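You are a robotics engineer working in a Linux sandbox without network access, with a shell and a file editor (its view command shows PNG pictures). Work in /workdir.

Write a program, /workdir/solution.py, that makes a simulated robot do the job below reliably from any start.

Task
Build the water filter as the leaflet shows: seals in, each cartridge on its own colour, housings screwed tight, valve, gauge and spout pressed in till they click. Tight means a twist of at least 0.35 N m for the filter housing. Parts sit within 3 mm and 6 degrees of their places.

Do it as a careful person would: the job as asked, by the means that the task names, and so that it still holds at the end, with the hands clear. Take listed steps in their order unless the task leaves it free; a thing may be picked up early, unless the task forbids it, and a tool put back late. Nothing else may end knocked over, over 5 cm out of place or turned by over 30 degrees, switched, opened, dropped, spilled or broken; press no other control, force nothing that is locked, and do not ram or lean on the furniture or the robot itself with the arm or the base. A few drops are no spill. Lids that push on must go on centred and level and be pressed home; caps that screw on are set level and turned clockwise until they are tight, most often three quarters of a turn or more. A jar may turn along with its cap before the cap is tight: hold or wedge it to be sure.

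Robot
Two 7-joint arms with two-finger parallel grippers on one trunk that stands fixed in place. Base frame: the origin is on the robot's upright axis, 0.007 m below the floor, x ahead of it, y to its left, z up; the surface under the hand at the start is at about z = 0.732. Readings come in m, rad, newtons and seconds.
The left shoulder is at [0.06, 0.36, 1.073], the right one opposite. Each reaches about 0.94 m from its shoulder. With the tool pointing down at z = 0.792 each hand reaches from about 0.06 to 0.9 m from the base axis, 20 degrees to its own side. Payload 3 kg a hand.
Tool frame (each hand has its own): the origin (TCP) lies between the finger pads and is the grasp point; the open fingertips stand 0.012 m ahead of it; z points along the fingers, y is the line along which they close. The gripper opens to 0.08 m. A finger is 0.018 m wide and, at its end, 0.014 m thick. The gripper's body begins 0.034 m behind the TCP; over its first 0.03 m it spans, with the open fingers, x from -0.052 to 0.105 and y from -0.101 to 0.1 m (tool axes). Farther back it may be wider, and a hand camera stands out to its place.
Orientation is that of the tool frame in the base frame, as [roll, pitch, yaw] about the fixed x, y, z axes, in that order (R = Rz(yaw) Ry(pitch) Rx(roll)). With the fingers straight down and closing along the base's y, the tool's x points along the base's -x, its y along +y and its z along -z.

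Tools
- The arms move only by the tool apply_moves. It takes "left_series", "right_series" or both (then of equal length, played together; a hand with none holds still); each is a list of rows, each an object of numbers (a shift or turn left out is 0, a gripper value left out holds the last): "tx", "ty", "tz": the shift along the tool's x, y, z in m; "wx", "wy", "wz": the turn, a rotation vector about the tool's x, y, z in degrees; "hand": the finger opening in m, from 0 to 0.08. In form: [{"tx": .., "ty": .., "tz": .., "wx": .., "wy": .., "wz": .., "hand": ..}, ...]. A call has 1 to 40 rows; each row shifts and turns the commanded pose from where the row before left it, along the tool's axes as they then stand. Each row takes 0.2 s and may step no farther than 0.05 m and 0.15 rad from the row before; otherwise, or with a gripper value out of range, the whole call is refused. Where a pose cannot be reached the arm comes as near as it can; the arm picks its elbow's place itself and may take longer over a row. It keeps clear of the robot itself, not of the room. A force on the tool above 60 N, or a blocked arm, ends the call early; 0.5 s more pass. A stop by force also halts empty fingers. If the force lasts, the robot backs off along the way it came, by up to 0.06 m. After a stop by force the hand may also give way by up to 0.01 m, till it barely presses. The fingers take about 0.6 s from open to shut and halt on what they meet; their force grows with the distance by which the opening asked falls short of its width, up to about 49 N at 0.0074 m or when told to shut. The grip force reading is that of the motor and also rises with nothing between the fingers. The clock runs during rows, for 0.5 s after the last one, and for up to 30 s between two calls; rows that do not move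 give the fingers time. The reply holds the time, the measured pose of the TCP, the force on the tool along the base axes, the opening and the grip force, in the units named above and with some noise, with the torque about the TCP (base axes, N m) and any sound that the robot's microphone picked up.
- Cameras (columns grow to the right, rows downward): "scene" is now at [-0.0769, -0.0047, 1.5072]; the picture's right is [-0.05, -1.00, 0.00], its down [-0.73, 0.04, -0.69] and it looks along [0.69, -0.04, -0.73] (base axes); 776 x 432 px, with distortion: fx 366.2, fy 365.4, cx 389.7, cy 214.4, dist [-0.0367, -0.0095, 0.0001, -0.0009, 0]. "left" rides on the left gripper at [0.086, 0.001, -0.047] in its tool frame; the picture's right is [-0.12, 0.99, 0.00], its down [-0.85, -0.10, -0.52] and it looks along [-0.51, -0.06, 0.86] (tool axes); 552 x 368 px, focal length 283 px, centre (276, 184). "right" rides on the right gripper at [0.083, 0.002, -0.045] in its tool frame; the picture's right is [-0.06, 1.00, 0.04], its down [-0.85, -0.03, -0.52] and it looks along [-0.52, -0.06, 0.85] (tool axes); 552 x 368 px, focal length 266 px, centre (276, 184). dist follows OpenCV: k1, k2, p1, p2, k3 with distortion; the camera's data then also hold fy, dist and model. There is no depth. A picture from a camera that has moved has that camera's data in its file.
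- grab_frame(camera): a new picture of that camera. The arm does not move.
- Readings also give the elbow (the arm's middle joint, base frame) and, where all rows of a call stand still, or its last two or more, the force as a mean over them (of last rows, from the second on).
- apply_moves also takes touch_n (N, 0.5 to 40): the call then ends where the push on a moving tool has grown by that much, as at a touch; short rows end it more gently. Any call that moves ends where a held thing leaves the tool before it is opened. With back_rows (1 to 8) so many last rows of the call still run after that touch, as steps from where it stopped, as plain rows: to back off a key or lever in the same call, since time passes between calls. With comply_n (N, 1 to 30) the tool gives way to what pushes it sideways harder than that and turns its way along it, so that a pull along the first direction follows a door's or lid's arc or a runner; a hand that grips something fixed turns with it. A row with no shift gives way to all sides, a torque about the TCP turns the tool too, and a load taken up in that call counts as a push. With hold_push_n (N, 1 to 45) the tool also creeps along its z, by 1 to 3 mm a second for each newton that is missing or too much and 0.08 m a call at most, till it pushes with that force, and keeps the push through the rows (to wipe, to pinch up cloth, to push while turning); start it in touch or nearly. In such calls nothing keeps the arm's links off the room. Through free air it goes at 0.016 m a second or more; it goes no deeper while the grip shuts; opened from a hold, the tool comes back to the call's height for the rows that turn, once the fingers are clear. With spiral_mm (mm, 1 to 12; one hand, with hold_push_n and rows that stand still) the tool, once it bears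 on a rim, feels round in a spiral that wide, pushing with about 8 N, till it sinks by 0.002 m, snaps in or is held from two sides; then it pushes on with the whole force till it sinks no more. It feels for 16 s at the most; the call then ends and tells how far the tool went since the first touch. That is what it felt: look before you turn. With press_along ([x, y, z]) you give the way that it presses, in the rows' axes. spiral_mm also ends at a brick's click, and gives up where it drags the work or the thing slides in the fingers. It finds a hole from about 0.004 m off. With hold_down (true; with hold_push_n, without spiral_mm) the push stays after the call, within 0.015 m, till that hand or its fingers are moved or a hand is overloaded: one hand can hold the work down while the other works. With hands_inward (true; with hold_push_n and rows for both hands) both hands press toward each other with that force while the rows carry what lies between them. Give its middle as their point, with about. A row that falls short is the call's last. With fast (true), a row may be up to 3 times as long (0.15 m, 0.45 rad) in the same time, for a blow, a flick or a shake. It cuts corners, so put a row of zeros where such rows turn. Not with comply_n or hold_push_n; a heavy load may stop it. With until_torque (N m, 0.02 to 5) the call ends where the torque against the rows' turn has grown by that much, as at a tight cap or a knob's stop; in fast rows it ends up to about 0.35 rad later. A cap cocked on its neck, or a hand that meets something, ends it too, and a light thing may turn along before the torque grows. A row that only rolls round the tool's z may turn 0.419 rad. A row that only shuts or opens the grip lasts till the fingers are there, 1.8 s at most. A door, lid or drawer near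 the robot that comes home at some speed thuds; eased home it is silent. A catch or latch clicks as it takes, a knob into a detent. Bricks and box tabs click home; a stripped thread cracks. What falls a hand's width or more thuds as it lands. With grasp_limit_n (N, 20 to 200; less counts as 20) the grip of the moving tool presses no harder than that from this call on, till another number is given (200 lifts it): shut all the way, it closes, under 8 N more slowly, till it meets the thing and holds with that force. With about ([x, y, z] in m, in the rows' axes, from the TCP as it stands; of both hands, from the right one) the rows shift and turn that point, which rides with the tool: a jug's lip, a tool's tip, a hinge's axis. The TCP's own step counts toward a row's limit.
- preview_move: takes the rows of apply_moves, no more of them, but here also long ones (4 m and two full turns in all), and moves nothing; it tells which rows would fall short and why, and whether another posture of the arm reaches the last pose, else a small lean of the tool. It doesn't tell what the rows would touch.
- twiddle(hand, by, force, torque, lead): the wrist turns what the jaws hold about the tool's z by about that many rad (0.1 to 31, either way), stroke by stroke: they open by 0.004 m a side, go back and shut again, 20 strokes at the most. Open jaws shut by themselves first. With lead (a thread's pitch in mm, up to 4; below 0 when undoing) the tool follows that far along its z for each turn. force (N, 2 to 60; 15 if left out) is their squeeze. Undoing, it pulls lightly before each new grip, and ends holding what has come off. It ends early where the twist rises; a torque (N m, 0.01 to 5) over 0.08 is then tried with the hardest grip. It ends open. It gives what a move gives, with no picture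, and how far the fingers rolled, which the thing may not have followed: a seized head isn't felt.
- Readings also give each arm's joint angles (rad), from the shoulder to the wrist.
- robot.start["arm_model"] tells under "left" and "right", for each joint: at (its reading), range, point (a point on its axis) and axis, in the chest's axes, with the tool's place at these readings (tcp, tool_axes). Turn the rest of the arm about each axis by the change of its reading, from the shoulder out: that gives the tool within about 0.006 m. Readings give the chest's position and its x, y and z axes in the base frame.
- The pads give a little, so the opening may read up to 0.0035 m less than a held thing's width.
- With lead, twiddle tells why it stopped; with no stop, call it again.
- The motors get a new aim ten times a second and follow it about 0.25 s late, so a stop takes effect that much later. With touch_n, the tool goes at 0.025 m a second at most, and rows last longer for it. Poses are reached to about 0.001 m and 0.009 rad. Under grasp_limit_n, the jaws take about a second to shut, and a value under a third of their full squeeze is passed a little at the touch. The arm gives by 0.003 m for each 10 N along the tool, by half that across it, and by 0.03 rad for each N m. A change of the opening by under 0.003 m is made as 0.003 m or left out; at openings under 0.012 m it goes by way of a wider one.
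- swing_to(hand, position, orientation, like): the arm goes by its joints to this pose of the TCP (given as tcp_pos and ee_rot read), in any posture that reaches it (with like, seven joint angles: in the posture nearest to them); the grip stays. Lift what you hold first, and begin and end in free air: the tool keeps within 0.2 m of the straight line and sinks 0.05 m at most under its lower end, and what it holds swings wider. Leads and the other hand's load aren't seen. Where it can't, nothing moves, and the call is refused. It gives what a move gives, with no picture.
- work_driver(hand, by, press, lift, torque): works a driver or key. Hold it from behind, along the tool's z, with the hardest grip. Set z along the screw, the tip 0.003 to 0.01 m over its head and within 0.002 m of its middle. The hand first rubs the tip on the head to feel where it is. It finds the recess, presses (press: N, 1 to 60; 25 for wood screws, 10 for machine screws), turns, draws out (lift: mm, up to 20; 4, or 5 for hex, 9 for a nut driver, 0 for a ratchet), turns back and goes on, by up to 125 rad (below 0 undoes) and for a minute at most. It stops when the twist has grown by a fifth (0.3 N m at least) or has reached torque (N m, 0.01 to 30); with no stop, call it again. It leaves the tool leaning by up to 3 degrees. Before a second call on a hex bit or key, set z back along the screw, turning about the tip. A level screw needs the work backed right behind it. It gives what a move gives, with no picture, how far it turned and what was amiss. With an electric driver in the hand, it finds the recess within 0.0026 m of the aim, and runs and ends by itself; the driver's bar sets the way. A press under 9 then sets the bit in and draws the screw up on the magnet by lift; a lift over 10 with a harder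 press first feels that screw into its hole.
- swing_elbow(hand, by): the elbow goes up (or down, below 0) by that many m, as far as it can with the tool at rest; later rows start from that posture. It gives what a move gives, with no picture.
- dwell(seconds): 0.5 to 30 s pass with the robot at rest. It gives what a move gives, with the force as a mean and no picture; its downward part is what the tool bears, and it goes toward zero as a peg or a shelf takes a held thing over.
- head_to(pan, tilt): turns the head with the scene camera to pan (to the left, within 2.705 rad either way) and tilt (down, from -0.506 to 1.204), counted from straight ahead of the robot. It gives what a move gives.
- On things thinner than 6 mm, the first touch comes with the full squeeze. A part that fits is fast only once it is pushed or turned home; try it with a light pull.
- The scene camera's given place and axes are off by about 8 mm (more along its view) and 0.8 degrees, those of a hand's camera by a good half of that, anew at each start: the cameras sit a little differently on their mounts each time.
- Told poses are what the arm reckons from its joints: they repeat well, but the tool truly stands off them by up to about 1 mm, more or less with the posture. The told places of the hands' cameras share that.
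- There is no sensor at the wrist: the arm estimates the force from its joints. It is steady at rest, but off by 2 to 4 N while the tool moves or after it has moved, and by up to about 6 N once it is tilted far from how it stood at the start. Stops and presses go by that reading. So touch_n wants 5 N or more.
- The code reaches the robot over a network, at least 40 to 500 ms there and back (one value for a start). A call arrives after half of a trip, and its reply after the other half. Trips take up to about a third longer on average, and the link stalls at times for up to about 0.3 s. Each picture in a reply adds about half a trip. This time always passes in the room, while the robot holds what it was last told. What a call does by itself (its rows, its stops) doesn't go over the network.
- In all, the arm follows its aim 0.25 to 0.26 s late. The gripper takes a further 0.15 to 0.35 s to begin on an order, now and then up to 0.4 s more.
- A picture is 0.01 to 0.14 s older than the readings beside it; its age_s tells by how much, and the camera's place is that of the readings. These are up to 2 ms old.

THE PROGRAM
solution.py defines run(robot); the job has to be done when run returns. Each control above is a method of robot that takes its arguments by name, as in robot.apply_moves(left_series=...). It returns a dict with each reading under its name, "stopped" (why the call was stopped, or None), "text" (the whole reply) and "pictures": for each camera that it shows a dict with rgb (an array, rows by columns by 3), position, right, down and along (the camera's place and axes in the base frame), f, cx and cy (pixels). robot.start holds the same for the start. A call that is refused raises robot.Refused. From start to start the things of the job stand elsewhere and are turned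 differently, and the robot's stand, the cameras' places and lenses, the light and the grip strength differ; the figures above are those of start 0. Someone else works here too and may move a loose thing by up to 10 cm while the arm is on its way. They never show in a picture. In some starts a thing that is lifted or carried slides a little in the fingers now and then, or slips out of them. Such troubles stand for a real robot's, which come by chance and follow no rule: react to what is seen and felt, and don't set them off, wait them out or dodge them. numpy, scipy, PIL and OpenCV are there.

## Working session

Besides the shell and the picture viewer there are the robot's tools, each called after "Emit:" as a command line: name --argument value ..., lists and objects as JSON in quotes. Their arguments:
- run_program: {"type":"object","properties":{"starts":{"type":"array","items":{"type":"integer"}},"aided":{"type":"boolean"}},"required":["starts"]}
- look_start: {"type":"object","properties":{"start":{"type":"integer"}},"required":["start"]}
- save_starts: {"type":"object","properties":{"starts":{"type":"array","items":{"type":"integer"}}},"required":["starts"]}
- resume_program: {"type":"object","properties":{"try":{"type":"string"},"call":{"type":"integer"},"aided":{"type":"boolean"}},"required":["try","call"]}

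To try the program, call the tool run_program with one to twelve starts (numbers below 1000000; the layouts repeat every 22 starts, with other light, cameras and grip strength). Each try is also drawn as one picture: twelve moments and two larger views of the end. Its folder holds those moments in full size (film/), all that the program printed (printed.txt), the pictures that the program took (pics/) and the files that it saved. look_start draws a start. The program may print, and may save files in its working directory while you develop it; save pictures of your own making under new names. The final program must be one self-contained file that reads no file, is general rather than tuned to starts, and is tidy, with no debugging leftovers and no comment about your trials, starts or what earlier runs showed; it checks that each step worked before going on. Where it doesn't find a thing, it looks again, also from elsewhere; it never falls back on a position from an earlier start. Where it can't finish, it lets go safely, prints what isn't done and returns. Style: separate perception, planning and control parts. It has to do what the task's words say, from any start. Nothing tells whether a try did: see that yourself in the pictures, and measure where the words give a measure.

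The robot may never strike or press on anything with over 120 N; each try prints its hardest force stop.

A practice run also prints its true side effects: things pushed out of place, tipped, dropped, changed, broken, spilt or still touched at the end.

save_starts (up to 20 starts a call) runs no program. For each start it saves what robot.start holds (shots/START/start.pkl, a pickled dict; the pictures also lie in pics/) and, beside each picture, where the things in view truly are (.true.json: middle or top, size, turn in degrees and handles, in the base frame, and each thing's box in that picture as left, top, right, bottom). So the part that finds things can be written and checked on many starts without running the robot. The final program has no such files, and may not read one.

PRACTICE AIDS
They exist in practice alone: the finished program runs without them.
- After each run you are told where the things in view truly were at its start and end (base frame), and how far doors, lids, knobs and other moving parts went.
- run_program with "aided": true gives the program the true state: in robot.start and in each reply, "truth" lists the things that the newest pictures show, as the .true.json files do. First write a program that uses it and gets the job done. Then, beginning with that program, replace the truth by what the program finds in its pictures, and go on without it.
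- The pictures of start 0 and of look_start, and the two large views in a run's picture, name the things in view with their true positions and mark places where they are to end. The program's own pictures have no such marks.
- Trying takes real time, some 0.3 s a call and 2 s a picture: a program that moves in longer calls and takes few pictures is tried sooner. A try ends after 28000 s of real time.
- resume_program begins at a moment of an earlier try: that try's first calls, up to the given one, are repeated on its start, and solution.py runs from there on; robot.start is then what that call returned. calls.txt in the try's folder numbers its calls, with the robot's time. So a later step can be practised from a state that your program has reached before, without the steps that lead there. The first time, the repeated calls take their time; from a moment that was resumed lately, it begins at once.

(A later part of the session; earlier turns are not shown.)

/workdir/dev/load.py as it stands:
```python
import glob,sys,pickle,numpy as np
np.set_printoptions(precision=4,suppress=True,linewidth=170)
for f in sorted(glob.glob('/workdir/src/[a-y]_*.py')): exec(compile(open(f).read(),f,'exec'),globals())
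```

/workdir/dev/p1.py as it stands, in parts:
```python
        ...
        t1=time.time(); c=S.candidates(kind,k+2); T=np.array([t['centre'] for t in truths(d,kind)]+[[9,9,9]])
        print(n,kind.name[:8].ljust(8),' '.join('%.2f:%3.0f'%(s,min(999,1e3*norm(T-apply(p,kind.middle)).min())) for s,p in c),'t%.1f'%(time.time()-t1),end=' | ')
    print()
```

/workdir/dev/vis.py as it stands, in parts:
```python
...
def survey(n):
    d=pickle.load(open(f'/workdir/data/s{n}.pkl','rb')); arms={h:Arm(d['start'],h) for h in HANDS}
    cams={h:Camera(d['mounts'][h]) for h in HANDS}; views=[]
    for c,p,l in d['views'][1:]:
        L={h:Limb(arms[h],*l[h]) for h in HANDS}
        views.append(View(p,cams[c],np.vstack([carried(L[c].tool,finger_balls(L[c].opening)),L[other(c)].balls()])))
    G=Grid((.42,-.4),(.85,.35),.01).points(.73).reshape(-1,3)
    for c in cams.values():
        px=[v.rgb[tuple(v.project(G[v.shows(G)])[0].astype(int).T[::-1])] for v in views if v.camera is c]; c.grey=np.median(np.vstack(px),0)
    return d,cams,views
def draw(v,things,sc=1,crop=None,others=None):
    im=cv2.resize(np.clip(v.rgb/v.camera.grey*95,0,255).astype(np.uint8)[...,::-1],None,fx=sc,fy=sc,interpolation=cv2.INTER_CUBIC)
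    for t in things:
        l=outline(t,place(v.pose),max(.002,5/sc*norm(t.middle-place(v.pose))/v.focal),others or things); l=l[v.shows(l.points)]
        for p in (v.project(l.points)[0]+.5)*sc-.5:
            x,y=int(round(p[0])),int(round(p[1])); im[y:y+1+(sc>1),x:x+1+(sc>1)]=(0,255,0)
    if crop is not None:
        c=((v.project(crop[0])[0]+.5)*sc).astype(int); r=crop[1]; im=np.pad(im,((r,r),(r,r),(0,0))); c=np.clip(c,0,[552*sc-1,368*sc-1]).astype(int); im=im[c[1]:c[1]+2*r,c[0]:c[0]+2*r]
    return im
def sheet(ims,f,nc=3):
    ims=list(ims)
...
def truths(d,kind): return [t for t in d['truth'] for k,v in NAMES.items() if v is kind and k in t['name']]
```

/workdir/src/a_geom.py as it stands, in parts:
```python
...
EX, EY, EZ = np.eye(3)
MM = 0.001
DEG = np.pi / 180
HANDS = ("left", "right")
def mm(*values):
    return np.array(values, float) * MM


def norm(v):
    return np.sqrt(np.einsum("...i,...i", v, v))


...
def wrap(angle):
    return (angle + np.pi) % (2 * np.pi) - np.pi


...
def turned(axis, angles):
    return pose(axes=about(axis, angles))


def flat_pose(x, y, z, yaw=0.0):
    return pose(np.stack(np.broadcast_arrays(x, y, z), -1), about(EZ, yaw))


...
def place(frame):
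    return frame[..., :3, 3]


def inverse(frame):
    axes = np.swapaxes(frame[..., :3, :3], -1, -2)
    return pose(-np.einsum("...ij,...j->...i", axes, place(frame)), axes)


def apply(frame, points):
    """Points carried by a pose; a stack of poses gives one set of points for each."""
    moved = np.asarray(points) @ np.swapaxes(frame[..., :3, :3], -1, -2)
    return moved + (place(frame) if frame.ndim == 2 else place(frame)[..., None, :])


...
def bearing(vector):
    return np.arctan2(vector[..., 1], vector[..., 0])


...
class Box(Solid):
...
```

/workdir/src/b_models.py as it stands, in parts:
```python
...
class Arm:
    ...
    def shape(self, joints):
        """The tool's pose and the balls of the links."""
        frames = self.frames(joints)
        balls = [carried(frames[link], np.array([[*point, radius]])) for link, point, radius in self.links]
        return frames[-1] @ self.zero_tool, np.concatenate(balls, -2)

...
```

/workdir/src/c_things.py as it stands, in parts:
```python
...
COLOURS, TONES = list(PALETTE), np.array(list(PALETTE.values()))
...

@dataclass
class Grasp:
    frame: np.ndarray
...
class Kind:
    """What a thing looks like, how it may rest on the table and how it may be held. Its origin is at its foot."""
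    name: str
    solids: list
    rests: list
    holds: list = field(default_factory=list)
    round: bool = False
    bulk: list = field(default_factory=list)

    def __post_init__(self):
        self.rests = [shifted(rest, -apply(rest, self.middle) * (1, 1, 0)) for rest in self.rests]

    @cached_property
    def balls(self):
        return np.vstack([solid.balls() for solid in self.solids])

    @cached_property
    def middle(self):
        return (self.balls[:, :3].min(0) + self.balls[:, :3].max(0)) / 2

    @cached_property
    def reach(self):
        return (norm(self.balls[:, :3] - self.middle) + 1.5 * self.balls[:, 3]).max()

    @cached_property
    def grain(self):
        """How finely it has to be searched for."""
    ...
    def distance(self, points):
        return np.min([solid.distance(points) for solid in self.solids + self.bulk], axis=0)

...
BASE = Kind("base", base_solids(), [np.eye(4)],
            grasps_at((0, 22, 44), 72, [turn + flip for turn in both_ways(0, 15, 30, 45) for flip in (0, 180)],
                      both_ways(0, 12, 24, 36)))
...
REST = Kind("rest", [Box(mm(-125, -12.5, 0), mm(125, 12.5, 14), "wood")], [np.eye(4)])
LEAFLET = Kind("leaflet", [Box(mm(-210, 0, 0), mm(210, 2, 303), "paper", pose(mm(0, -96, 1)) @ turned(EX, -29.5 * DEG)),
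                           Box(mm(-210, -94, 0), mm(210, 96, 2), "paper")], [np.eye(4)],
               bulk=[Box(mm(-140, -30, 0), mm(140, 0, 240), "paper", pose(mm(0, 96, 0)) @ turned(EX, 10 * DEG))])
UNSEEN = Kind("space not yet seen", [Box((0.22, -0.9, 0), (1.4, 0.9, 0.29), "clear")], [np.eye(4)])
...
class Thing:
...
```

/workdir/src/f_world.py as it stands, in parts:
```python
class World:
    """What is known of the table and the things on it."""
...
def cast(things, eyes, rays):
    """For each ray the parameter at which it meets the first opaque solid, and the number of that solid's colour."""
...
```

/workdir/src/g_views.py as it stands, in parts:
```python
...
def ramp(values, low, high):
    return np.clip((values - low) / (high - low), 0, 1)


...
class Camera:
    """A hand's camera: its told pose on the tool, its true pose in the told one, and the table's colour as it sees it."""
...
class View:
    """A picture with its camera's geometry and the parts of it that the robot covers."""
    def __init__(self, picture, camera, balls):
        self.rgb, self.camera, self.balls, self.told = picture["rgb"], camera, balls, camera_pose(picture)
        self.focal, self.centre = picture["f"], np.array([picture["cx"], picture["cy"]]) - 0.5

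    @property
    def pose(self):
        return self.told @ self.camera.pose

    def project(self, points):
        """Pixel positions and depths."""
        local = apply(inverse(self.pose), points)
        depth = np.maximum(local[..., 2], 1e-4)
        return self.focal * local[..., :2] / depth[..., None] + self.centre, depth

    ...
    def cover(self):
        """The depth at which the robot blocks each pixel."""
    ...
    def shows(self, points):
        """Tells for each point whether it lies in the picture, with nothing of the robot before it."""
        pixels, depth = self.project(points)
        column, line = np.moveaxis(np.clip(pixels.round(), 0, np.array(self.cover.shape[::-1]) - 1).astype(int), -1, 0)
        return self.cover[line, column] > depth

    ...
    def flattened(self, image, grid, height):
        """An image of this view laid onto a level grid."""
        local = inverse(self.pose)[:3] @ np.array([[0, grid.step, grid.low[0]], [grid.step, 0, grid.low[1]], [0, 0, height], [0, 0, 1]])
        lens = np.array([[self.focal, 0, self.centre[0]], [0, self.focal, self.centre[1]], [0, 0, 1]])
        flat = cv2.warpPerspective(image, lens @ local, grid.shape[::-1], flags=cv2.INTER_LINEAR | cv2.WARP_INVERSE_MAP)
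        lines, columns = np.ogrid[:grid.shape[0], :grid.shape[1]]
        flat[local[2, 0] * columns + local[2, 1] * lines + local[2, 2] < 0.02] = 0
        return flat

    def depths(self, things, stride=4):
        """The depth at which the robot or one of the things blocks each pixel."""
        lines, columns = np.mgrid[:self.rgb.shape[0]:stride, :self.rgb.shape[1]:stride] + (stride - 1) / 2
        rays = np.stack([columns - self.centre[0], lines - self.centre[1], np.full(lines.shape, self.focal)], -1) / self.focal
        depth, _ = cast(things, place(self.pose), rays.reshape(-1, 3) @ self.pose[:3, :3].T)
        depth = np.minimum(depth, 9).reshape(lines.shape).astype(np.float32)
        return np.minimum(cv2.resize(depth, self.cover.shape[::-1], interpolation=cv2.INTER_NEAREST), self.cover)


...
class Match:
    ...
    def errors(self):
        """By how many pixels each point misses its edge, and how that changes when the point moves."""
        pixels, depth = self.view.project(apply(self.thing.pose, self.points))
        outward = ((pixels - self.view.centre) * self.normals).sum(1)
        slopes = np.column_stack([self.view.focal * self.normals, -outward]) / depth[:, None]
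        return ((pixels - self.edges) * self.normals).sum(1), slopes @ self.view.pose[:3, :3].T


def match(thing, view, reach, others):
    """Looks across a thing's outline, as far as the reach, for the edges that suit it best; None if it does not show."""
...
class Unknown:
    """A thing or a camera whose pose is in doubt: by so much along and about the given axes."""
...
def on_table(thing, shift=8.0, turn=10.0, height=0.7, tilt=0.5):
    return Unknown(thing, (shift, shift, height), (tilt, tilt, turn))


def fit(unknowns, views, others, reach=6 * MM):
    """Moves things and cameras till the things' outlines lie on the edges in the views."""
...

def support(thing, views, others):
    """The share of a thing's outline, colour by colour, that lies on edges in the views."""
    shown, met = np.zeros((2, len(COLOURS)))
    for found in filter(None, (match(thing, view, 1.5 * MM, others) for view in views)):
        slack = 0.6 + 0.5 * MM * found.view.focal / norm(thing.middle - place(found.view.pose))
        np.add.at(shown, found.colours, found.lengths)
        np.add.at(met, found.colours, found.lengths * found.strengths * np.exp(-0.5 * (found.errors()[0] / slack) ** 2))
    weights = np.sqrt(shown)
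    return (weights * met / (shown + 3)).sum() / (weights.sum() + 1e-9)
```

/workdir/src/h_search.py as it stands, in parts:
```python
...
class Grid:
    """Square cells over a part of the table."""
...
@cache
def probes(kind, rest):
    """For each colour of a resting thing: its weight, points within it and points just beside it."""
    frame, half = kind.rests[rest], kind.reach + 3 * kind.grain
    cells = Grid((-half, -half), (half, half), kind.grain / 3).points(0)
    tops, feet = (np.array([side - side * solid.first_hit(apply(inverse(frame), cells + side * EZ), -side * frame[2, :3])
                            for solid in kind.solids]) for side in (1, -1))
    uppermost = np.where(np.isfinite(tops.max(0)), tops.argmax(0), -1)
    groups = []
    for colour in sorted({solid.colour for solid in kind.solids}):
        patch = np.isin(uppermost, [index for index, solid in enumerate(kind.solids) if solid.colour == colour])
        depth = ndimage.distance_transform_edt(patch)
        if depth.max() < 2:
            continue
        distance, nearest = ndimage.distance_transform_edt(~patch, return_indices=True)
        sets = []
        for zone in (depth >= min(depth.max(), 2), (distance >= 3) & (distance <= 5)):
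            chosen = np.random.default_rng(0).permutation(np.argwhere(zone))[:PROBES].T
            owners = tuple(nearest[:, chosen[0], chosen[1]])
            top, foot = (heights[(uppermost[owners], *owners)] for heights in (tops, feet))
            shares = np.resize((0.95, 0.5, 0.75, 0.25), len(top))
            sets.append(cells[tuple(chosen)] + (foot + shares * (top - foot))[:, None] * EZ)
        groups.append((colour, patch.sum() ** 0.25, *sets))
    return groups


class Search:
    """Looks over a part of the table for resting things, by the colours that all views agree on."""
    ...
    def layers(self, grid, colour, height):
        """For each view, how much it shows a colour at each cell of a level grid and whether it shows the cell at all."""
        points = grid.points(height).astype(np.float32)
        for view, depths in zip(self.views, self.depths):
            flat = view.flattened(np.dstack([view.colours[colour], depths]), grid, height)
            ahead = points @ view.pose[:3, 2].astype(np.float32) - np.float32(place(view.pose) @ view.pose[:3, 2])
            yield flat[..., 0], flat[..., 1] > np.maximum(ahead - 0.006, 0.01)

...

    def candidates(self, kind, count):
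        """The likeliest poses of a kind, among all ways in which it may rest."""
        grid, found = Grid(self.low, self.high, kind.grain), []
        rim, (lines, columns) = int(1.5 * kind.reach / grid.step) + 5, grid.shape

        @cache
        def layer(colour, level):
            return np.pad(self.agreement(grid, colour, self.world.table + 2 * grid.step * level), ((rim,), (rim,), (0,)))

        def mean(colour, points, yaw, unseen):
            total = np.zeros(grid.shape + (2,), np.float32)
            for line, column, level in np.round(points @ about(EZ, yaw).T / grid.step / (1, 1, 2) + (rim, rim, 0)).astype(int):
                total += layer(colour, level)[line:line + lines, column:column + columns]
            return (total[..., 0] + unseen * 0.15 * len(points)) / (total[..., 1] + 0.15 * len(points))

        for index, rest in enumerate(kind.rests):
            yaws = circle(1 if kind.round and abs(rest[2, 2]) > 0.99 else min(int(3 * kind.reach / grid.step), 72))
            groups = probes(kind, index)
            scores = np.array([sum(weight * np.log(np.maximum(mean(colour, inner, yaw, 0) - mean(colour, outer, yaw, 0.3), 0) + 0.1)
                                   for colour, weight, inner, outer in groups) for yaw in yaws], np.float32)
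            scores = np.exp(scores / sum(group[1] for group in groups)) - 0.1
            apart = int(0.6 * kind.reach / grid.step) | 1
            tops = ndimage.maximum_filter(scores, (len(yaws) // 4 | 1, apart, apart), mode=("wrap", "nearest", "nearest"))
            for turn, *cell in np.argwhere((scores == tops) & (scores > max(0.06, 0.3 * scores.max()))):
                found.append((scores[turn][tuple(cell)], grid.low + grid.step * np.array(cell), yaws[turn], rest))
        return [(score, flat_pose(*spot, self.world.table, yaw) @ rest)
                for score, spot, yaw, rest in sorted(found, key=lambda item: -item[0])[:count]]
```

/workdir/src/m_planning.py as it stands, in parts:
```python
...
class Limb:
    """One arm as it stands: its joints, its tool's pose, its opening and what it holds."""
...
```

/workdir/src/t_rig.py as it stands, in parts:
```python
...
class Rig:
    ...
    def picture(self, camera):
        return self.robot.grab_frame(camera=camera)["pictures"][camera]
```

```bash
cd /workdir && python - <<'E'
p='/workdir/src/h_search.py'; s=open(p).read()
a=s.index("        return [(score, flat_pose(*spot")
s=s[:a]+'''        for _, spot, yaw, rest in sorted(found, key=lambda item: -item[0])[:60]:
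            yield Thing(kind, flat_pose(*spot, self.world.table, yaw) @ rest)
            if kind.twin:
                yield Thing(kind, flat_pose(*spot, self.world.table, yaw + np.pi) @ rest)

    def best(self, guesses, tries, **doubt):
        """Fits the first guesses that stand clear of the known things, and gives the best with its credit."""
        known, results = self.world.things, [(0.0, None)]
        for thing in itertools.islice((guess for guess in guesses if not any(map(guess.overlaps, known))), tries):
            fit([on_table(thing, **doubt)], self.views, known, 2.5 * thing.kind.grain)
            if not any(map(thing.overlaps, known)):
                results.append((credit(thing, self.views, known), thing))
        self.results = sorted(results, key=lambda result: -result[0])
        return self.results[0]

    def find(self, kind, tries=4):
        return self.best(self.candidates(kind), tries * (3 if kind.twin else 1), shift=4 * kind.grain / MM)
'''
s=s.replace("def candidates(self, kind, count):","def candidates(self, kind):")
open(p,'w').write(s)
p='/workdir/src/c_things.py'; s=open(p).read()
s=s.replace("    bulk: list","    twin: bool = False\n    bulk: list").replace("               bulk=[Box","               twin=True, bulk=[Box")
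s+='''
    def overlaps(self, thing):
        if thing.kind is self.kind and norm(thing.middle - self.middle) < 0.65 * self.kind.reach:
            return True
        return np.mean(thing.kind.distance(apply(inverse(thing.pose) @ self.pose, self.kind.balls[:, :3])) < 0.5 * MM) > 0.1
'''
open(p,'w').write(s)
p='/workdir/src/g_views.py'; s=open(p).read()
s=s.replace('''        self.focal, self.centre = picture["f"], np.array([picture["cx"], picture["cy"]]) - 0.5
''','''        self.focal, self.centre = picture["f"], np.array([picture["cx"], picture["cy"]]) - 0.5
        self.lens = np.array([[self.focal, 0, self.centre[0]], [0, self.focal, self.centre[1]], [0, 0, 1]])
        if "dist" in picture:
            self.rgb = cv2.undistort(self.rgb, self.lens, np.array(picture["dist"]))
''').replace('''        lens = np.array([[self.focal, 0, self.centre[0]], [0, self.focal, self.centre[1]], [0, 0, 1]])
        flat = cv2.warpPerspective(image, lens @''','''        flat = cv2.warpPerspective(image, self.lens @''')
a=s.index("    def depths(self")
b=s.index("@dataclass\nclass Outline")
s=s[:a]+'''    def rays(self, columns, lines):
        """The rays through pixels, each as long as it takes to reach a depth of one."""
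        local = np.stack([columns - self.centre[0], lines - self.centre[1], np.full(lines.shape, self.focal)], -1)
        return local.reshape(-1, 3) @ self.pose[:3, :3].T / self.focal

    def depths(self, things, stride=4):
        """The depth at which the robot or one of the things blocks each pixel."""
        lines, columns = np.mgrid[:self.rgb.shape[0]:stride, :self.rgb.shape[1]:stride] + (stride - 1) / 2
        depth, _ = cast(things, place(self.pose), self.rays(columns, lines))
        depth = np.minimum(depth, 9).reshape(lines.shape).astype(np.float32)
        return np.minimum(cv2.resize(depth, self.cover.shape[::-1], interpolation=cv2.INTER_NEAREST), self.cover)

    def pixels_of(self, thing, others):
        """Evenly spread pixels at which the thing should show: their lines and columns, and the colours due there."""
        corners = self.project(apply(thing.pose, thing.kind.corners))[0]
        low, high = np.clip([corners.min(0), corners.max(0)], 0, self.cover.shape[::-1]).astype(int)
        stride = max(1, int(np.sqrt(np.prod(high - low) / 900)))
        lines, columns = np.mgrid[low[1]:high[1]:stride, low[0]:high[0]:stride].reshape(2, -1)
        eye, rays = place(self.pose), self.rays(columns, lines)
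        depth, colours = cast([thing], eye, rays)
        shown = np.nonzero(depth < self.cover[lines, columns])[0]
        shown = shown[depth[shown] <= cast(others, eye, rays[shown])[0]]
        return lines[shown], columns[shown], colours[shown], stride ** 2


'''+s[b:]
a=s.index("def support(")
s=s[:a]+'''def support(thing, views, others):
    """The share of a thing's outline, colour by colour, that lies on edges in the views; less if little of it shows."""
    shown, met, extent = np.zeros(len(COLOURS)), np.zeros(len(COLOURS)), 0.0
    for found in filter(None, (match(thing, view, 1.5 * MM, others) for view in views)):
        scale = found.view.focal / norm(thing.middle - place(found.view.pose))
        close = np.exp(-0.5 * (found.errors()[0] / (0.6 + 0.2 * thing.kind.grain * scale)) ** 2)
        np.add.at(shown, found.colours, found.lengths)
        np.add.at(met, found.colours, found.lengths * found.strengths * close)
        extent += found.lengths.sum() / scale
    weights = np.sqrt(shown)
    return (weights * met / (shown + 3)).sum() / (weights.sum() + 1e-9) * np.tanh(extent / (3 * thing.kind.reach))


def likeness(thing, views, others):
    """How well the views show, colour by colour, the thing's colours where they are due."""
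    shown, met = np.zeros((2, len(COLOURS)))
    for view in views:
        lines, columns, colours, area = view.pixels_of(thing, others)
        for colour in set(colours):
            values = view.colours[COLOURS[colour]][lines, columns][colours == colour]
            shown[colour] += area * len(values)
            met[colour] += area * ramp(values, 0, 0.5).sum()
    weights = shown ** 0.3
    return np.exp((weights * np.log((met + 2) / (shown + 4) + 0.05)).sum() / (weights.sum() + 1e-9)) - 0.05


def credit(thing, views, others):
    """How far the views bear out that the thing is there: about 0.1 where it isn't and 0.6 where it is."""
    return support(thing, views, others) * likeness(thing, views, others)
'''
open(p,'w').write(s)
p='/workdir/src/c_things.py'; s=open(p).read()
s=s.replace('''    @cached_property
    def reach(self):''','''    @cached_property
    def corners(self):
        points, radii = self.balls[:, :3], self.balls[:, 3:]
        return np.array(list(itertools.product(*zip((points - radii).min(0), (points + radii).max(0)))))

    @cached_property
    def reach(self):''')
open(p,'w').write(s)
p='/workdir/dev/vis.py'; s=open(p).read()
s=s.replace("    G=Grid((.42","""    c,p,l=d['views'][0]; cams[c]=Camera(None); views.append(View(p,cams[c],np.vstack([Limb(arms[h],*l[h]).balls() for h in HANDS])))
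    G=Grid((.42""")
s=s.replace("    return im\n","    return cv2.resize(im,(552*sc,368*sc)) if crop is None else im\n")
open(p,'w').write(s)
E
cd dev; cat > p2.py <<'E'
from vis import *
for n in map(int,sys.argv[1:]):
    d,cams,allv=survey(n); w=World(.727); t0=time.time(); views=allv[:-1]
    S=Search(views,w,(.22,-.85),(1.15,.85))
    s,base=S.best(S.candidates(BASE),2,shift=15,height=12)
    fit([on_table(base,15,8,12,.2)]+[Unknown(cams[h],4,.4) for h in HANDS],views,[],8*MM)
    fit([Unknown(cams['scene'],8,.8)],allv[-1:],[],30*MM,also=[base]) if 0 else fit([on_table(base,.01,.01,.01,.01),Unknown(cams['scene'],8,.8)],allv[-1:],[],30*MM)
    tb=truths(d,BASE)[0]; w.table=base.pose[2,3]; w.things.append(base)
    print(n,'base',np.round(1e3*(apply(base.pose,mm(0,0,25))-tb['centre']),1),'%.2f %.2f %.2f scene %.2f'%(s,S.results[1][0],credit(base,views,[]),credit(base,allv[-1:],[])),'t%.1f'%(time.time()-t0))
    T=truths(d,LEAFLET)
    for rnd in range(3):
        S=Search(allv,w,(.22,-1.),(1.25,1.)); s,t=S.find(LEAFLET)
        if t is None: break
        e=lambda t:1e3*min([(norm(place(t.pose)[:2]-x['centre'][:2])+.2*abs(wrap(bearing(t.pose[:3,0])-x['yaw']*DEG))) for x in T]+[.999])
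        w.things.append(t)
        print('   ',' '.join('%.2f:%3.0f'%(s,e(t)) for s,t in S.results[:4] if t),np.round(place(t.pose)[:2],2),round(bearing(t.pose[:3,0])/DEG),'t%.1f'%(time.time()-t0))
E
python p2.py $(seq 0 10) > o1.txt & python p2.py $(seq 11 21) > o2.txt; wait; cat o1.txt o2.txt
```

```text
0 base [-0.7  0.1 -3.2] 0.32 0.04 0.51 scene 0.49 t1.6
    0.80:  0 0.79:  0 0.66:629 0.66:629 [1.02 0.13] -93 t2.7
    0.14:677 0.14:999 0.14:791 0.12:685 [1.08 0.48] 175 t4.1
    0.13:999 0.12:792 0.09:862 0.09:999 [1.01 0.81] 58 t5.5
1 base [ 0.3 -0.5 -2.2] 0.35 0.06 0.53 scene 0.42 t1.5
    0.79:999 0.79:999 0.43:999 0.43:999 [0.97 0.14] -95 t2.7
    0.66:999 0.53:999 0.18:999 0.14:999 [1.01 0.65] -95 t3.9
    0.18:999 0.16:999 0.06:999 0.06:999 [1.01 0.9 ] 4 t5.5
2 base [-2.3  3.2  0.1] 0.32 0.03 0.48 scene 0.39 t1.6
    0.76:  5 0.44:630 0.18:453 0.18:653 [0.93 0.15] -97 t2.9
    0.17:909 0.14:736 0.12:865 0.09:715 [1.1  0.63] 17 t3.9
    0.11:705 0.09:715 0.08:395 0.07:999 [0.77 0.78] -112 t5.8
3 base [-1.   0.4 -0.2] 0.33 0.03 0.50 scene 0.44 t1.7
    0.75:  1 0.50:629 0.16:999 0.15:999 [ 0.97 -0.24] -103 t3.0
    0.16:999 0.15:999 0.13:708 0.13:682 [1.18 0.5 ] -9 t4.2
    0.34:999 0.28:519 0.13:673 0.13:999 [1.09 0.28] 77 t5.3
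4 base [ 0.4 -0.8  2. ] 0.24 0.03 0.34 scene 0.36 t1.5
    0.36:999 0.32: 41 0.30:774 0.29:673 [1.17 0.58] 78 t3.0
    0.61:  4 0.37:631 0.32: 41 0.29:673 [ 1.   -0.18] -103 t4.8
    0.09:632 0.09:773 0.09:682 0.09:780 [1.05 0.21] -33 t6.5
5 base [ 1.9 -1.9  5.9] 0.21 0.03 0.37 scene 0.38 t1.3
    0.65:  3 0.65:630 0.23:833 0.20:757 [0.98 0.04] -83 t2.4
    0.23:833 0.20:757 0.14:935 0.12:588 [0.97 0.52] 18 t3.4
    0.10:582 0.06:718 0.06:999 0.05:670 [1.18 0.46] -116 t5.6
6 base [ 0.6 -0.2 -0.8] 0.27 0.04 0.53 scene 0.39 t1.7
    0.84:  1 0.84:  1 0.50:628 0.50:628 [ 0.93 -0.17] -106 t3.5
    0.09:744 0.09:821 0.08:755 0.08:863 [1.03 0.28] 174 t5.3
    0.21:891 0.16:999 0.15:963 0.07:613 [1.09 0.62] -129 t7.2
7 base [ 2.8 -0.3 -4.4] 0.31 0.03 0.47 scene 0.46 t1.6
    0.62:  4 0.29:628 0.18:184 0.17:289 [ 0.4  -0.15] 93 t3.0
    0.18:184 0.17:289 0.14:111 0.13:641 [ 0.27 -0.84] 96 t4.7
    0.13:640 0.13:112 0.10:109 0.09:706 [ 0.47 -0.74] -67 t7.0
8 base [0.3 1.6 1.2] 0.25 0.04 0.52 scene 0.37 t1.4
    0.68:  2 0.38:628 0.12:833 0.10:226 [ 0.42 -0.18] 95 t2.4
    0.12:833 0.10:226 0.09:185 0.08:206 [ 0.23 -0.62] -94 t3.2
    0.09:246 0.08:792 0.07:196 0.07:999 [ 0.6 -0.8] 101 t4.6
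9 base [-0.3  0.5 -0.4] 0.43 0.03 0.50 scene 0.43 t1.3
    0.71:  2 0.71:  2 0.31:629 0.31:630 [ 0.39 -0.16] 90 t2.8
    0.17: 83 0.11:703 0.09:813 0.08:237 [ 0.38 -0.64] 93 t4.1
    0.06:357 0.04:858 0.02:255 [ 0.55 -0.77] 40 t4.9
10 base [0.5 1.2 1. ] 0.30 0.04 0.51 scene 0.19 t1.6
    0.72:999 0.72:999 0.59:999 0.44:999 [1.   0.09] -88 t3.0
    0.63:999 0.47:999 0.26:999 0.23:999 [1.   0.59] -89 t4.6
    0.19:999 0.19:999 0.17:999 0.15:999 [1.06 0.98] -154 t6.1
11 base [-0.3  1.2  9. ] 0.15 0.04 0.35 scene 0.44 t1.5
    0.68:  7 0.68:  7 0.41:633 0.41:633 [0.93 0.15] -87 t2.7
    0.17:754 0.16:759 0.14:720 0.13:990 [0.95 0.58] 3 t3.7
    0.16:999 0.16:772 0.10:745 0.06:999 [1.19 0.79] 69 t5.0
12 base [ 0.7 -0.8  1.7] 0.24 0.03 0.39 scene 0.45 t1.2
    0.68:579 0.63:  4 0.63:  4 0.47:999 [0.97 0.5 ] -93 t2.5
    0.63:  4 0.63:  4 0.41:627 0.41:627 [ 0.94 -0.07] -90 t4.1
    0.14:999 0.12:999 0.11:669 0.10:690 [1.09 0.94] 39 t5.1
13 base [ 3.6 -1.1 -4. ] 0.38 0.05 0.47 scene 0.07 t1.7
    0.11:388 0.09:500 0.09:987 0.09:587 [ 0.47 -0.62] 105 t3.1
    0.11: 99 0.09:999 0.09:587 0.08:710 [ 0.63 -0.22] 109 t5.3
    0.09:999 0.08:586 0.08:513 0.08:766 [ 0.73 -0.93] -59 t7.3
14 base [ 2.7 -0.4  3. ] 0.23 0.03 0.34 scene 0.43 t1.6
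    0.56:  6 0.56:  6 0.45:582 0.35:628 [ 0.95 -0.  ] -87 t2.9
    0.45:582 0.26:777 0.23:999 0.12:860 [0.93 0.57] -84 t4.0
    0.18:999 0.17:870 0.17:999 0.15:999 [0.82 0.91] -54 t4.9
15 base [-0.8 -1.5  2.1] 0.36 0.04 0.50 scene 0.48 t1.6
    0.78:  2 0.49:629 0.15:771 0.11:771 [0.94 0.03] -87 t2.7
    0.18:691 0.12:814 0.11:879 0.11:999 [1.24 0.48] -129 t3.7
    0.15:509 0.14:999 0.12:814 0.12:878 [0.9 0.5] -76 t4.9
16 base [ 5.8 -4.5 -2.8] 0.28 0.04 0.33 scene 0.28 t1.4
    0.17:759 0.12:658 0.11:999 0.11:628 [ 0.24 -0.93] 96 t2.3
    0.32:102 0.18:706 0.11:111 0.11:645 [ 0.35 -0.29] 91 t3.6
    0.14:731 0.13:999 0.11:645 0.09:625 [ 0.44 -0.8 ] 127 t5.0
17 base [-0.5 -0.3 -0.6] 0.43 0.05 0.54 scene 0.36 t1.4
    0.87:  3 0.51:628 0.17:999 0.17:704 [0.98 0.22] -72 t2.6
    0.69:586 0.27:493 0.25:999 0.21:999 [0.86 0.78] -76 t3.5
    0.27:651 0.23:999 0.14:975 0.09:999 [1.23 0.8 ] -77 t4.7
18 base [-0.7 -0.1  2.5] 0.25 0.04 0.42 scene 0.46 t1.4
    0.62:  1 0.39:480 0.37:480 0.30:638 [0.91 0.17] -90 t2.8
    0.22:999 0.19:514 0.14:660 0.11:753 [0.91 0.67] 97 t3.9
    0.21:999 0.18:743 0.18:999 0.17:562 [1.18 0.87] 89 t4.8
19 base [ 1.9  0.  -0.4] 0.30 0.03 0.55 scene 0.41 t1.4
    0.28:999 0.21:212 0.14:323 0.09:999 [0.48 0.93] -168 t2.0
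    0.55:245 0.43:867 0.21:212 0.21:394 [ 0.32 -0.66] 102 t2.6
    0.24:395 0.22:216 0.11:942 0.10:822 [ 0.44 -0.96] 90 t3.3
20 base [ 3.5 -1.6 -4.7] 0.19 0.04 0.48 scene 0.41 t1.3
    0.16:687 0.15:999 0.13:999 0.12:580 [ 0.24 -0.9 ] 97 t2.1
    0.54:  5 0.53:  5 0.29:631 0.27:631 [ 0.34 -0.23] 94 t3.4
    0.15:999 0.10:602 0.10:678 0.09:999 [ 0.41 -0.79] -84 t4.8
21 base [-0.5 -1.4 -2.8] 0.40 0.04 0.52 scene 0.51 t1.2
    0.81:  3 0.81:  3 0.79:496 0.57:999 [0.9 0.1] -95 t2.4
    0.57:999 0.14:467 0.11:866 0.10:626 [0.93 0.58] 88 t3.7
    0.16:999 0.12:915 0.10:564 0.08:999 [1.19 0.53] 73 t4.7
```

```bash
cd /workdir && python - <<'E'
p='/workdir/src/h_search.py'; s=open(p).read()
s=s.replace('''@cache
def probes(kind, rest):
    """For each colour of a resting thing: its weight, points within it and points just beside it."""
''','''def leaflet_probes():
    """Points on both sides of the foot and of the two flanks of a leaflet's board."""
    along, up = np.linspace(-0.19, 0.19, 16)[:, None] * EX, np.linspace(0.023, 0.207, 9)[:, None] * EZ
    return [("paper", 2.0, apply(BOARD, along + 0.023 * EZ), apply(BOARD, along) - 0.018 * EY)] + [
        ("paper", 1.0, apply(BOARD, up + side * 0.195 * EX), apply(BOARD, up + side * 0.225 * EX)) for side in (-1, 1)]


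@cache
def probes(kind, rest):
    """For each colour of a resting thing: its weight, points within it and points just beside it."""
    if kind is LEAFLET:
        return leaflet_probes()
''')
s=s.replace('''            if kind.twin:
                yield Thing(kind, flat_pose(*spot, self.world.table, yaw + np.pi) @ rest)
''','').replace("tries * (3 if kind.twin else 1)","tries")
s=s.replace('''        for view, depths in zip(self.views, self.depths):
''','''        for view, depths in zip(self.views[:NV], self.depths):
''')
open(p,'w').write(s)
p='/workdir/src/c_things.py'; s=open(p).read()
s=s.replace("    twin: bool = False\n","").replace("twin=True, ","")
s=s.replace('''LEAFLET = Kind("leaflet", [Box(mm(-210, 0, 0), mm(210, 2, 303), "paper", pose(mm(0, -96, 1)) @ turned(EX, -29.5 * DEG)),''','''BOARD = pose(mm(0, -96, 1)) @ turned(EX, -29.5 * DEG)
LEAFLET = Kind("leaflet", [Box(mm(-210, 0, 0), mm(210, 2, 303), "paper", BOARD),''')
open(p,'w').write(s)
E
cd dev; sed -i 's/^for f in sorted/import os; NV=int(os.environ.get("NV",99))\nfor f in sorted/' load.py; sed -i 's/S.find(LEAFLET)/S.find(LEAFLET,8)/; s/    print(n,.base.,/    print(n,end=""); 0 and print(/' p2.py
NV=8 python p2.py $(seq 0 21) > o1.txt & NV=9 python p2.py $(seq 0 21) > o2.txt; wait; paste <(cut -c1-66 o1.txt) <(cut -c1-66 o2.txt)
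```

```text
0    0.79:  0 0.67:475 0.43:475 0.38:479 [1.02 0.13] -93 t2.6	0    0.79:  0 0.67:475 0.44:670 0.43:475 [1.02 0.13] -93 t2.4
    0.71:475 0.17:938 0.09:999 0.04:773 [1.06 0.59] -95 t4.2	    0.71:475 0.44:670 0.23:999 0.22:999 [1.06 0.59] -95 t3.2
    0.10:999 0.05:999 0.04:773 0.04:624 [0.85 0.81] 33 t5.8	    0.23:999 0.14:999 0.05:999 0.05:798 [1.04 0.93] 37 t4.8
1    0.79:999 0.62:999 0.21:999 0.18:999 [0.97 0.14] -95 t2.4	1    0.79:999 0.62:999 0.19:999 0.18:999 [0.97 0.14] -95 t2.4
    0.66:999 0.04:999 0.04:999 0.02:999 [1.01 0.65] -95 t3.5	    0.66:999 0.21:999 0.18:999 0.13:999 [1.01 0.65] -95 t3.6
    0.05:999 0.04:999 0.04:999 0.02:999 [0.83 0.47] 80 t4.7	    0.06:999 0.04:999 0.02:999 [0.45 0.12] 0 t4.7
2    0.76:  5 0.65:554 0.26:876 0.25:468 [0.93 0.15] -97 t2.7	2    0.76:  5 0.65:554 0.26:884 0.23:465 [0.93 0.15] -97 t2.3
    0.65:554 0.26:876 0.09:375 0.08:999 [1.04 0.69] -97 t4.5	    0.65:554 0.26:884 0.22:999 0.17:999 [1.04 0.69] -97 t3.7
    0.09:378 0.09:243 0.08:999 0.07:511 [0.76 0.2 ] -40 t6.6	    0.17:227 0.09:243 0.09:402 0.08:397 [0.95 0.35] -91 t5.6
3    0.75:  1 0.71:552 0.39:802 0.20:483 [ 0.97 -0.24] -103 t2.6	3    0.75:  1 0.71:552 0.36:795 0.23:999 [ 0.97 -0.24] -103 t2.5
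    0.71:552 0.39:802 0.37:764 0.23:999 [1.09 0.3 ] -103 t3.7	    0.71:552 0.36:795 0.27:411 0.23:999 [1.09 0.3 ] -103 t3.9
    0.23:999 0.18:999 0.10:999 0.10:999 [1.2  0.74] -103 t5.2	    0.23:999 0.10:999 0.10:999 0.05:999 [1.2  0.74] -103 t5.6
4    0.61:  4 0.48:492 0.37:999 0.32:798 [ 1.   -0.18] -103 t2.8	4    0.61:  4 0.48:492 0.37:999 0.34:752 [ 1.   -0.18] -103 t2.9
    0.51:492 0.37:999 0.32:798 0.12:999 [1.11 0.3 ] -103 t4.3	    0.51:492 0.37:999 0.34:752 0.23:999 [1.11 0.3 ] -103 t4.0
    0.27:920 0.08:999 0.08:401 0.05:325 [1.2  0.72] -103 t6.3	    0.27:920 0.08:999 0.08:999 0.08:401 [1.2  0.72] -103 t5.7
5    0.65:  3 0.65:630 0.58:568 0.22:849 [0.98 0.04] -83 t2.6	5    0.65:  3 0.58:568 0.32:805 0.22:753 [0.98 0.04] -83 t2.1
    0.58:568 0.24:431 0.22:849 0.11:803 [0.91 0.6 ] -82 t4.1	    0.58:568 0.32:805 0.18:920 0.17:999 [0.91 0.6 ] -82 t3.3
    0.12:771 0.08:420 0.05:632 0.04:342 [0.71 0.72] -70 t5.8	    0.05:632 0.04:628 0.03:812 0.03:999 [0.65 0.04] -170 t4.6
6    0.84:  1 0.67:592 0.14:528 0.14:456 [ 0.93 -0.17] -106 t3.2	6    0.84:  1 0.67:592 0.21:999 0.14:829 [ 0.93 -0.17] -106 t3.1
    0.67:592 0.41:829 0.21:999 0.14:999 [1.06 0.39] -103 t4.9	    0.67:592 0.21:999 0.14:999 0.05:256 [1.06 0.39] -103 t5.0
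    0.43:999 0.15:999 0.14:999 0.05:739 [1.25 0.83] -108 t6.7	    0.20:999 0.15:999 0.14:999 0.05:961 [1.21 0.79] 25 t6.8
7    0.62:  4 0.35:  3 0.14:452 0.11:708 [ 0.4  -0.15] 93 t3.3	7    0.62:  4 0.19:262 0.11:175 0.09:291 [ 0.4  -0.15] 93 t3.5
    0.35:  3 0.14:452 0.11:708 0.08:737 [ 0.4  -0.72] 95 t4.8	    0.19:262 0.12:828 0.11:175 0.09:291 [ 0.25 -0.89] 104 t5.4
    0.12:829 0.10:993 0.10:720 0.07:562 [ 0.7  -0.85] -121 t6.6	    0.12:828 0.09:291 0.07:919 0.06:940 [ 0.7  -0.85] -121 t7.6
8    0.68:  2 0.31:227 0.24:  3 0.14:633 [ 0.42 -0.18] 95 t2.7	8    0.68:  2 0.38:628 0.18:255 0.15:282 [ 0.42 -0.18] 95 t2.5
    0.31:227 0.24:  3 0.13:788 0.08:723 [ 0.21 -0.7 ] 92 t3.9	    0.18:255 0.15:282 0.12:722 0.11:734 [ 0.21 -0.81] 93 t3.7
    0.24:  3 0.13:788 0.08:309 0.06:942 [ 0.42 -0.7 ] 89 t5.6	    0.12:722 0.12:999 0.07:735 0.06:999 [ 0.63 -0.87] -140 t5.2
9    0.71:  2 0.35:  2 0.20:700 0.19:471 [ 0.39 -0.16] 90 t2.6	9    0.71:  2 0.36:629 0.08:701 0.08:446 [ 0.39 -0.16] 90 t3.0
    0.35:  2 0.17:153 0.13:884 0.09:447 [ 0.39 -0.72] 93 t4.0	    0.12:967 0.08:712 0.07:759 0.07:302 [ 0.63 -0.97] -88 t4.7
    0.13:885 0.04:804 0.03:648 [ 0.71 -0.9 ] -119 t5.2	    0.08:713 0.07:759 0.07:302 0.04:804 [ 0.31 -0.69] -87 t6.3
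10    0.72:999 0.59:999 0.17:999 0.16:999 [1.   0.09] -88 t2.8	10    0.72:999 0.59:999 0.18:999 0.18:999 [1.   0.09] -88 t2.5
    0.63:999 0.14:999 0.11:999 0.08:999 [1.   0.59] -89 t4.5	    0.63:999 0.32:999 0.19:999 0.18:999 [1.   0.59] -89 t3.5
    0.08:999 0.06:999 0.06:999 0.06:999 [0.58 0.69] 131 t6.3	    0.21:999 0.20:999 0.07:999 0.06:999 [1.05 0.91] 178 t5.1
11    0.69:550 0.68:  7 0.23:776 0.19:461 [0.9  0.69] -87 t2.2	11    0.69:550 0.68:  7 0.31:470 0.23:999 [0.9  0.69] -87 t2.1
    0.68:  7 0.21:482 0.19:461 0.17:838 [0.93 0.15] -87 t3.4	    0.68:  7 0.32:148 0.31:470 0.18:530 [0.93 0.15] -87 t3.2
    0.14:956 0.06:761 0.05:654 0.04:877 [0.53 0.82] -40 t5.1	    0.12:369 0.11:999 0.06:761 0.05:754 [0.84 0.41] -63 t4.8
12    0.68:579 0.63:  4 0.19:462 0.19:665 [0.97 0.5 ] -93 t2.4	12    0.68:579 0.63:  4 0.39:812 0.19:462 [0.97 0.5 ] -93 t2.2
    0.63:  4 0.19:462 0.12:470 0.04:999 [ 0.94 -0.07] -90 t3.8	    0.63:  4 0.19:462 0.15:999 0.10:999 [ 0.94 -0.07] -90 t3.4
    0.05:999 0.04:999 0.04:999 0.04:999 [0.63 0.62] 136 t5.4	    0.15:999 0.10:999 0.05:999 0.03:454 [1.05 0.9 ] 23 t4.6
13    0.35:  4 0.24:478 0.23:781 0.15:181 [ 0.54 -0.25] 106 t2.9	13    0.35:  4 0.15:999 0.13:675 0.12:937 [ 0.54 -0.25] 106 t2.6
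    0.24:478 0.21:781 0.11:684 0.11:877 [ 0.5  -0.72] 105 t4.3	    0.15:999 0.13:669 0.12:937 0.10:583 [ 1.03 -0.88] -74 t3.9
    0.09:652 0.08:999 0.07:577 0.06:672 [ 0.78 -0.73] 140 t6.3	    0.13:669 0.12:937 0.10:583 0.09:690 [ 0.31 -0.63] 169 t5.2
14    0.56:  6 0.45:582 0.17:528 0.13:477 [ 0.95 -0.  ] -87 t3.1	14    0.56:  6 0.44:582 0.31:473 0.30:777 [ 0.95 -0.  ] -87 t2.5
    0.45:582 0.41:687 0.12:999 0.11:999 [0.93 0.57] -84 t4.6	    0.44:582 0.40:687 0.30:777 0.30:877 [0.93 0.57] -84 t3.8
    0.08:962 0.06:999 0.04:961 0.03:999 [0.65 0.73] -39 t6.2	    0.30:999 0.17:999 0.11:999 0.09:999 [0.94 0.99] -88 t5.1
15    0.78:  2 0.62:562 0.36:468 0.34:481 [0.94 0.03] -87 t2.5	15    0.78:  2 0.62:562 0.38:477 0.34:481 [0.94 0.03] -87 t2.4
    0.62:562 0.23:999 0.20:957 0.16:999 [0.91 0.59] -86 t4.0	    0.62:562 0.26:999 0.25:780 0.23:874 [0.91 0.59] -86 t3.3
    0.24:634 0.08:999 0.07:830 0.07:684 [1.26 0.56] -84 t5.9	    0.33:999 0.22:999 0.21:502 0.13:999 [1.02 0.91] -180 t4.6
16    0.44:  9 0.27:555 0.12:682 0.07:721 [ 0.35 -0.19] 92 t2.6	16    0.44:  9 0.09:666 0.06:894 0.06:999 [ 0.35 -0.19] 92 t2.6
    0.27:555 0.09:416 0.07:721 0.06:894 [ 0.37 -0.75] 92 t4.0	    0.09:666 0.06:894 0.06:999 0.06:999 [ 0.25 -0.8 ] 78 t4.0
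    0.07:721 0.06:894 0.06:999 0.06:999 [ 0.84 -0.42] 144 t5.6	    0.06:894 0.06:928 0.06:999 0.05:999 [ 0.89 -0.33] -169 t5.4
17    0.87:  3 0.34:479 0.27:883 0.18:615 [0.98 0.22] -72 t2.6	17    0.87:  3 0.69:587 0.34:479 0.19:999 [0.98 0.22] -72 t2.4
    0.29:685 0.27:883 0.19:615 0.17:741 [1.22 0.84] -77 t3.9	    0.69:587 0.22:424 0.19:999 0.13:742 [0.86 0.78] -76 t3.6
    0.28:883 0.20:732 0.19:615 0.18:999 [0.93 0.74] 32 t5.2	    0.13:999 0.11:999 0.09:323 0.06:640 [0.66 0.8 ] 103 t5.2
18    0.61:507 0.55:  2 0.36:456 0.23:467 [0.93 0.67] -91 t2.4	18    0.61:507 0.55:  2 0.36:480 0.34:816 [0.93 0.67] -91 t2.2
    0.55:  2 0.36:456 0.23:468 0.17:707 [0.91 0.16] -90 t3.3	    0.55:  2 0.36:480 0.35:111 0.23:479 [0.91 0.16] -90 t3.1
    0.35:474 0.08:999 0.06:476 0.06:682 [1.03 0.33] -168 t4.2	    0.35:474 0.08:999 0.06:702 [1.03 0.33] -168 t3.7
19    0.67:  3 0.48:  3 0.39:629 0.14:464 [ 0.47 -0.15] 100 t2.6	19    0.67:  3 0.39:629 0.22:220 0.14:352 [ 0.47 -0.15] 100 t2.8
    0.56:245 0.49:  3 0.14:465 0.12:271 [ 0.32 -0.66] 102 t3.7	    0.34:867 0.22:220 0.16:467 0.14:352 [ 0.32 -0.66] -78 t3.8
    0.49:  3 0.13:272 0.10:681 0.07:414 [ 0.56 -0.63] 103 t4.9	    0.51:  3 0.30:999 0.08:999 0.06:999 [ 0.56 -0.63] 103 t5.0
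20    0.53:  5 0.25:111 0.22:569 0.13:468 [ 0.34 -0.23] 94 t2.3	20    0.53:  5 0.29:631 0.25:111 0.10:999 [ 0.34 -0.23] 94 t2.3
    0.22:569 0.17:999 0.12:814 0.07:999 [ 0.4  -0.78] 92 t3.5	    0.11:999 0.11:631 0.09:597 0.08:999 [ 0.29 -0.79] -88 t3.6
    0.17:999 0.07:999 0.05:550 0.03:999 [ 0.67 -0.96] -116 t4.4	    0.17:999 0.06:832 0.05:550 0.05:573 [ 0.65 -0.94] -125 t5.2
21    0.81:  3 0.79:496 0.37:718 0.22:479 [0.9 0.1] -95 t1.9	21    0.81:  3 0.79:496 0.37:473 0.22:479 [0.9 0.1] -95 t2.0
    0.79:496 0.49:608 0.38:718 0.14:594 [0.93 0.58] -91 t2.9	    0.79:496 0.37:833 0.22:995 0.21:698 [0.93 0.58] -91 t3.0
    0.12:569 0.08:582 0.05:999 0.05:482 [1.03 0.31] 175 t4.0	    0.20:999 0.10:999 0.05:476 0.05:999 [0.96 0.97] 30 t4.0
```

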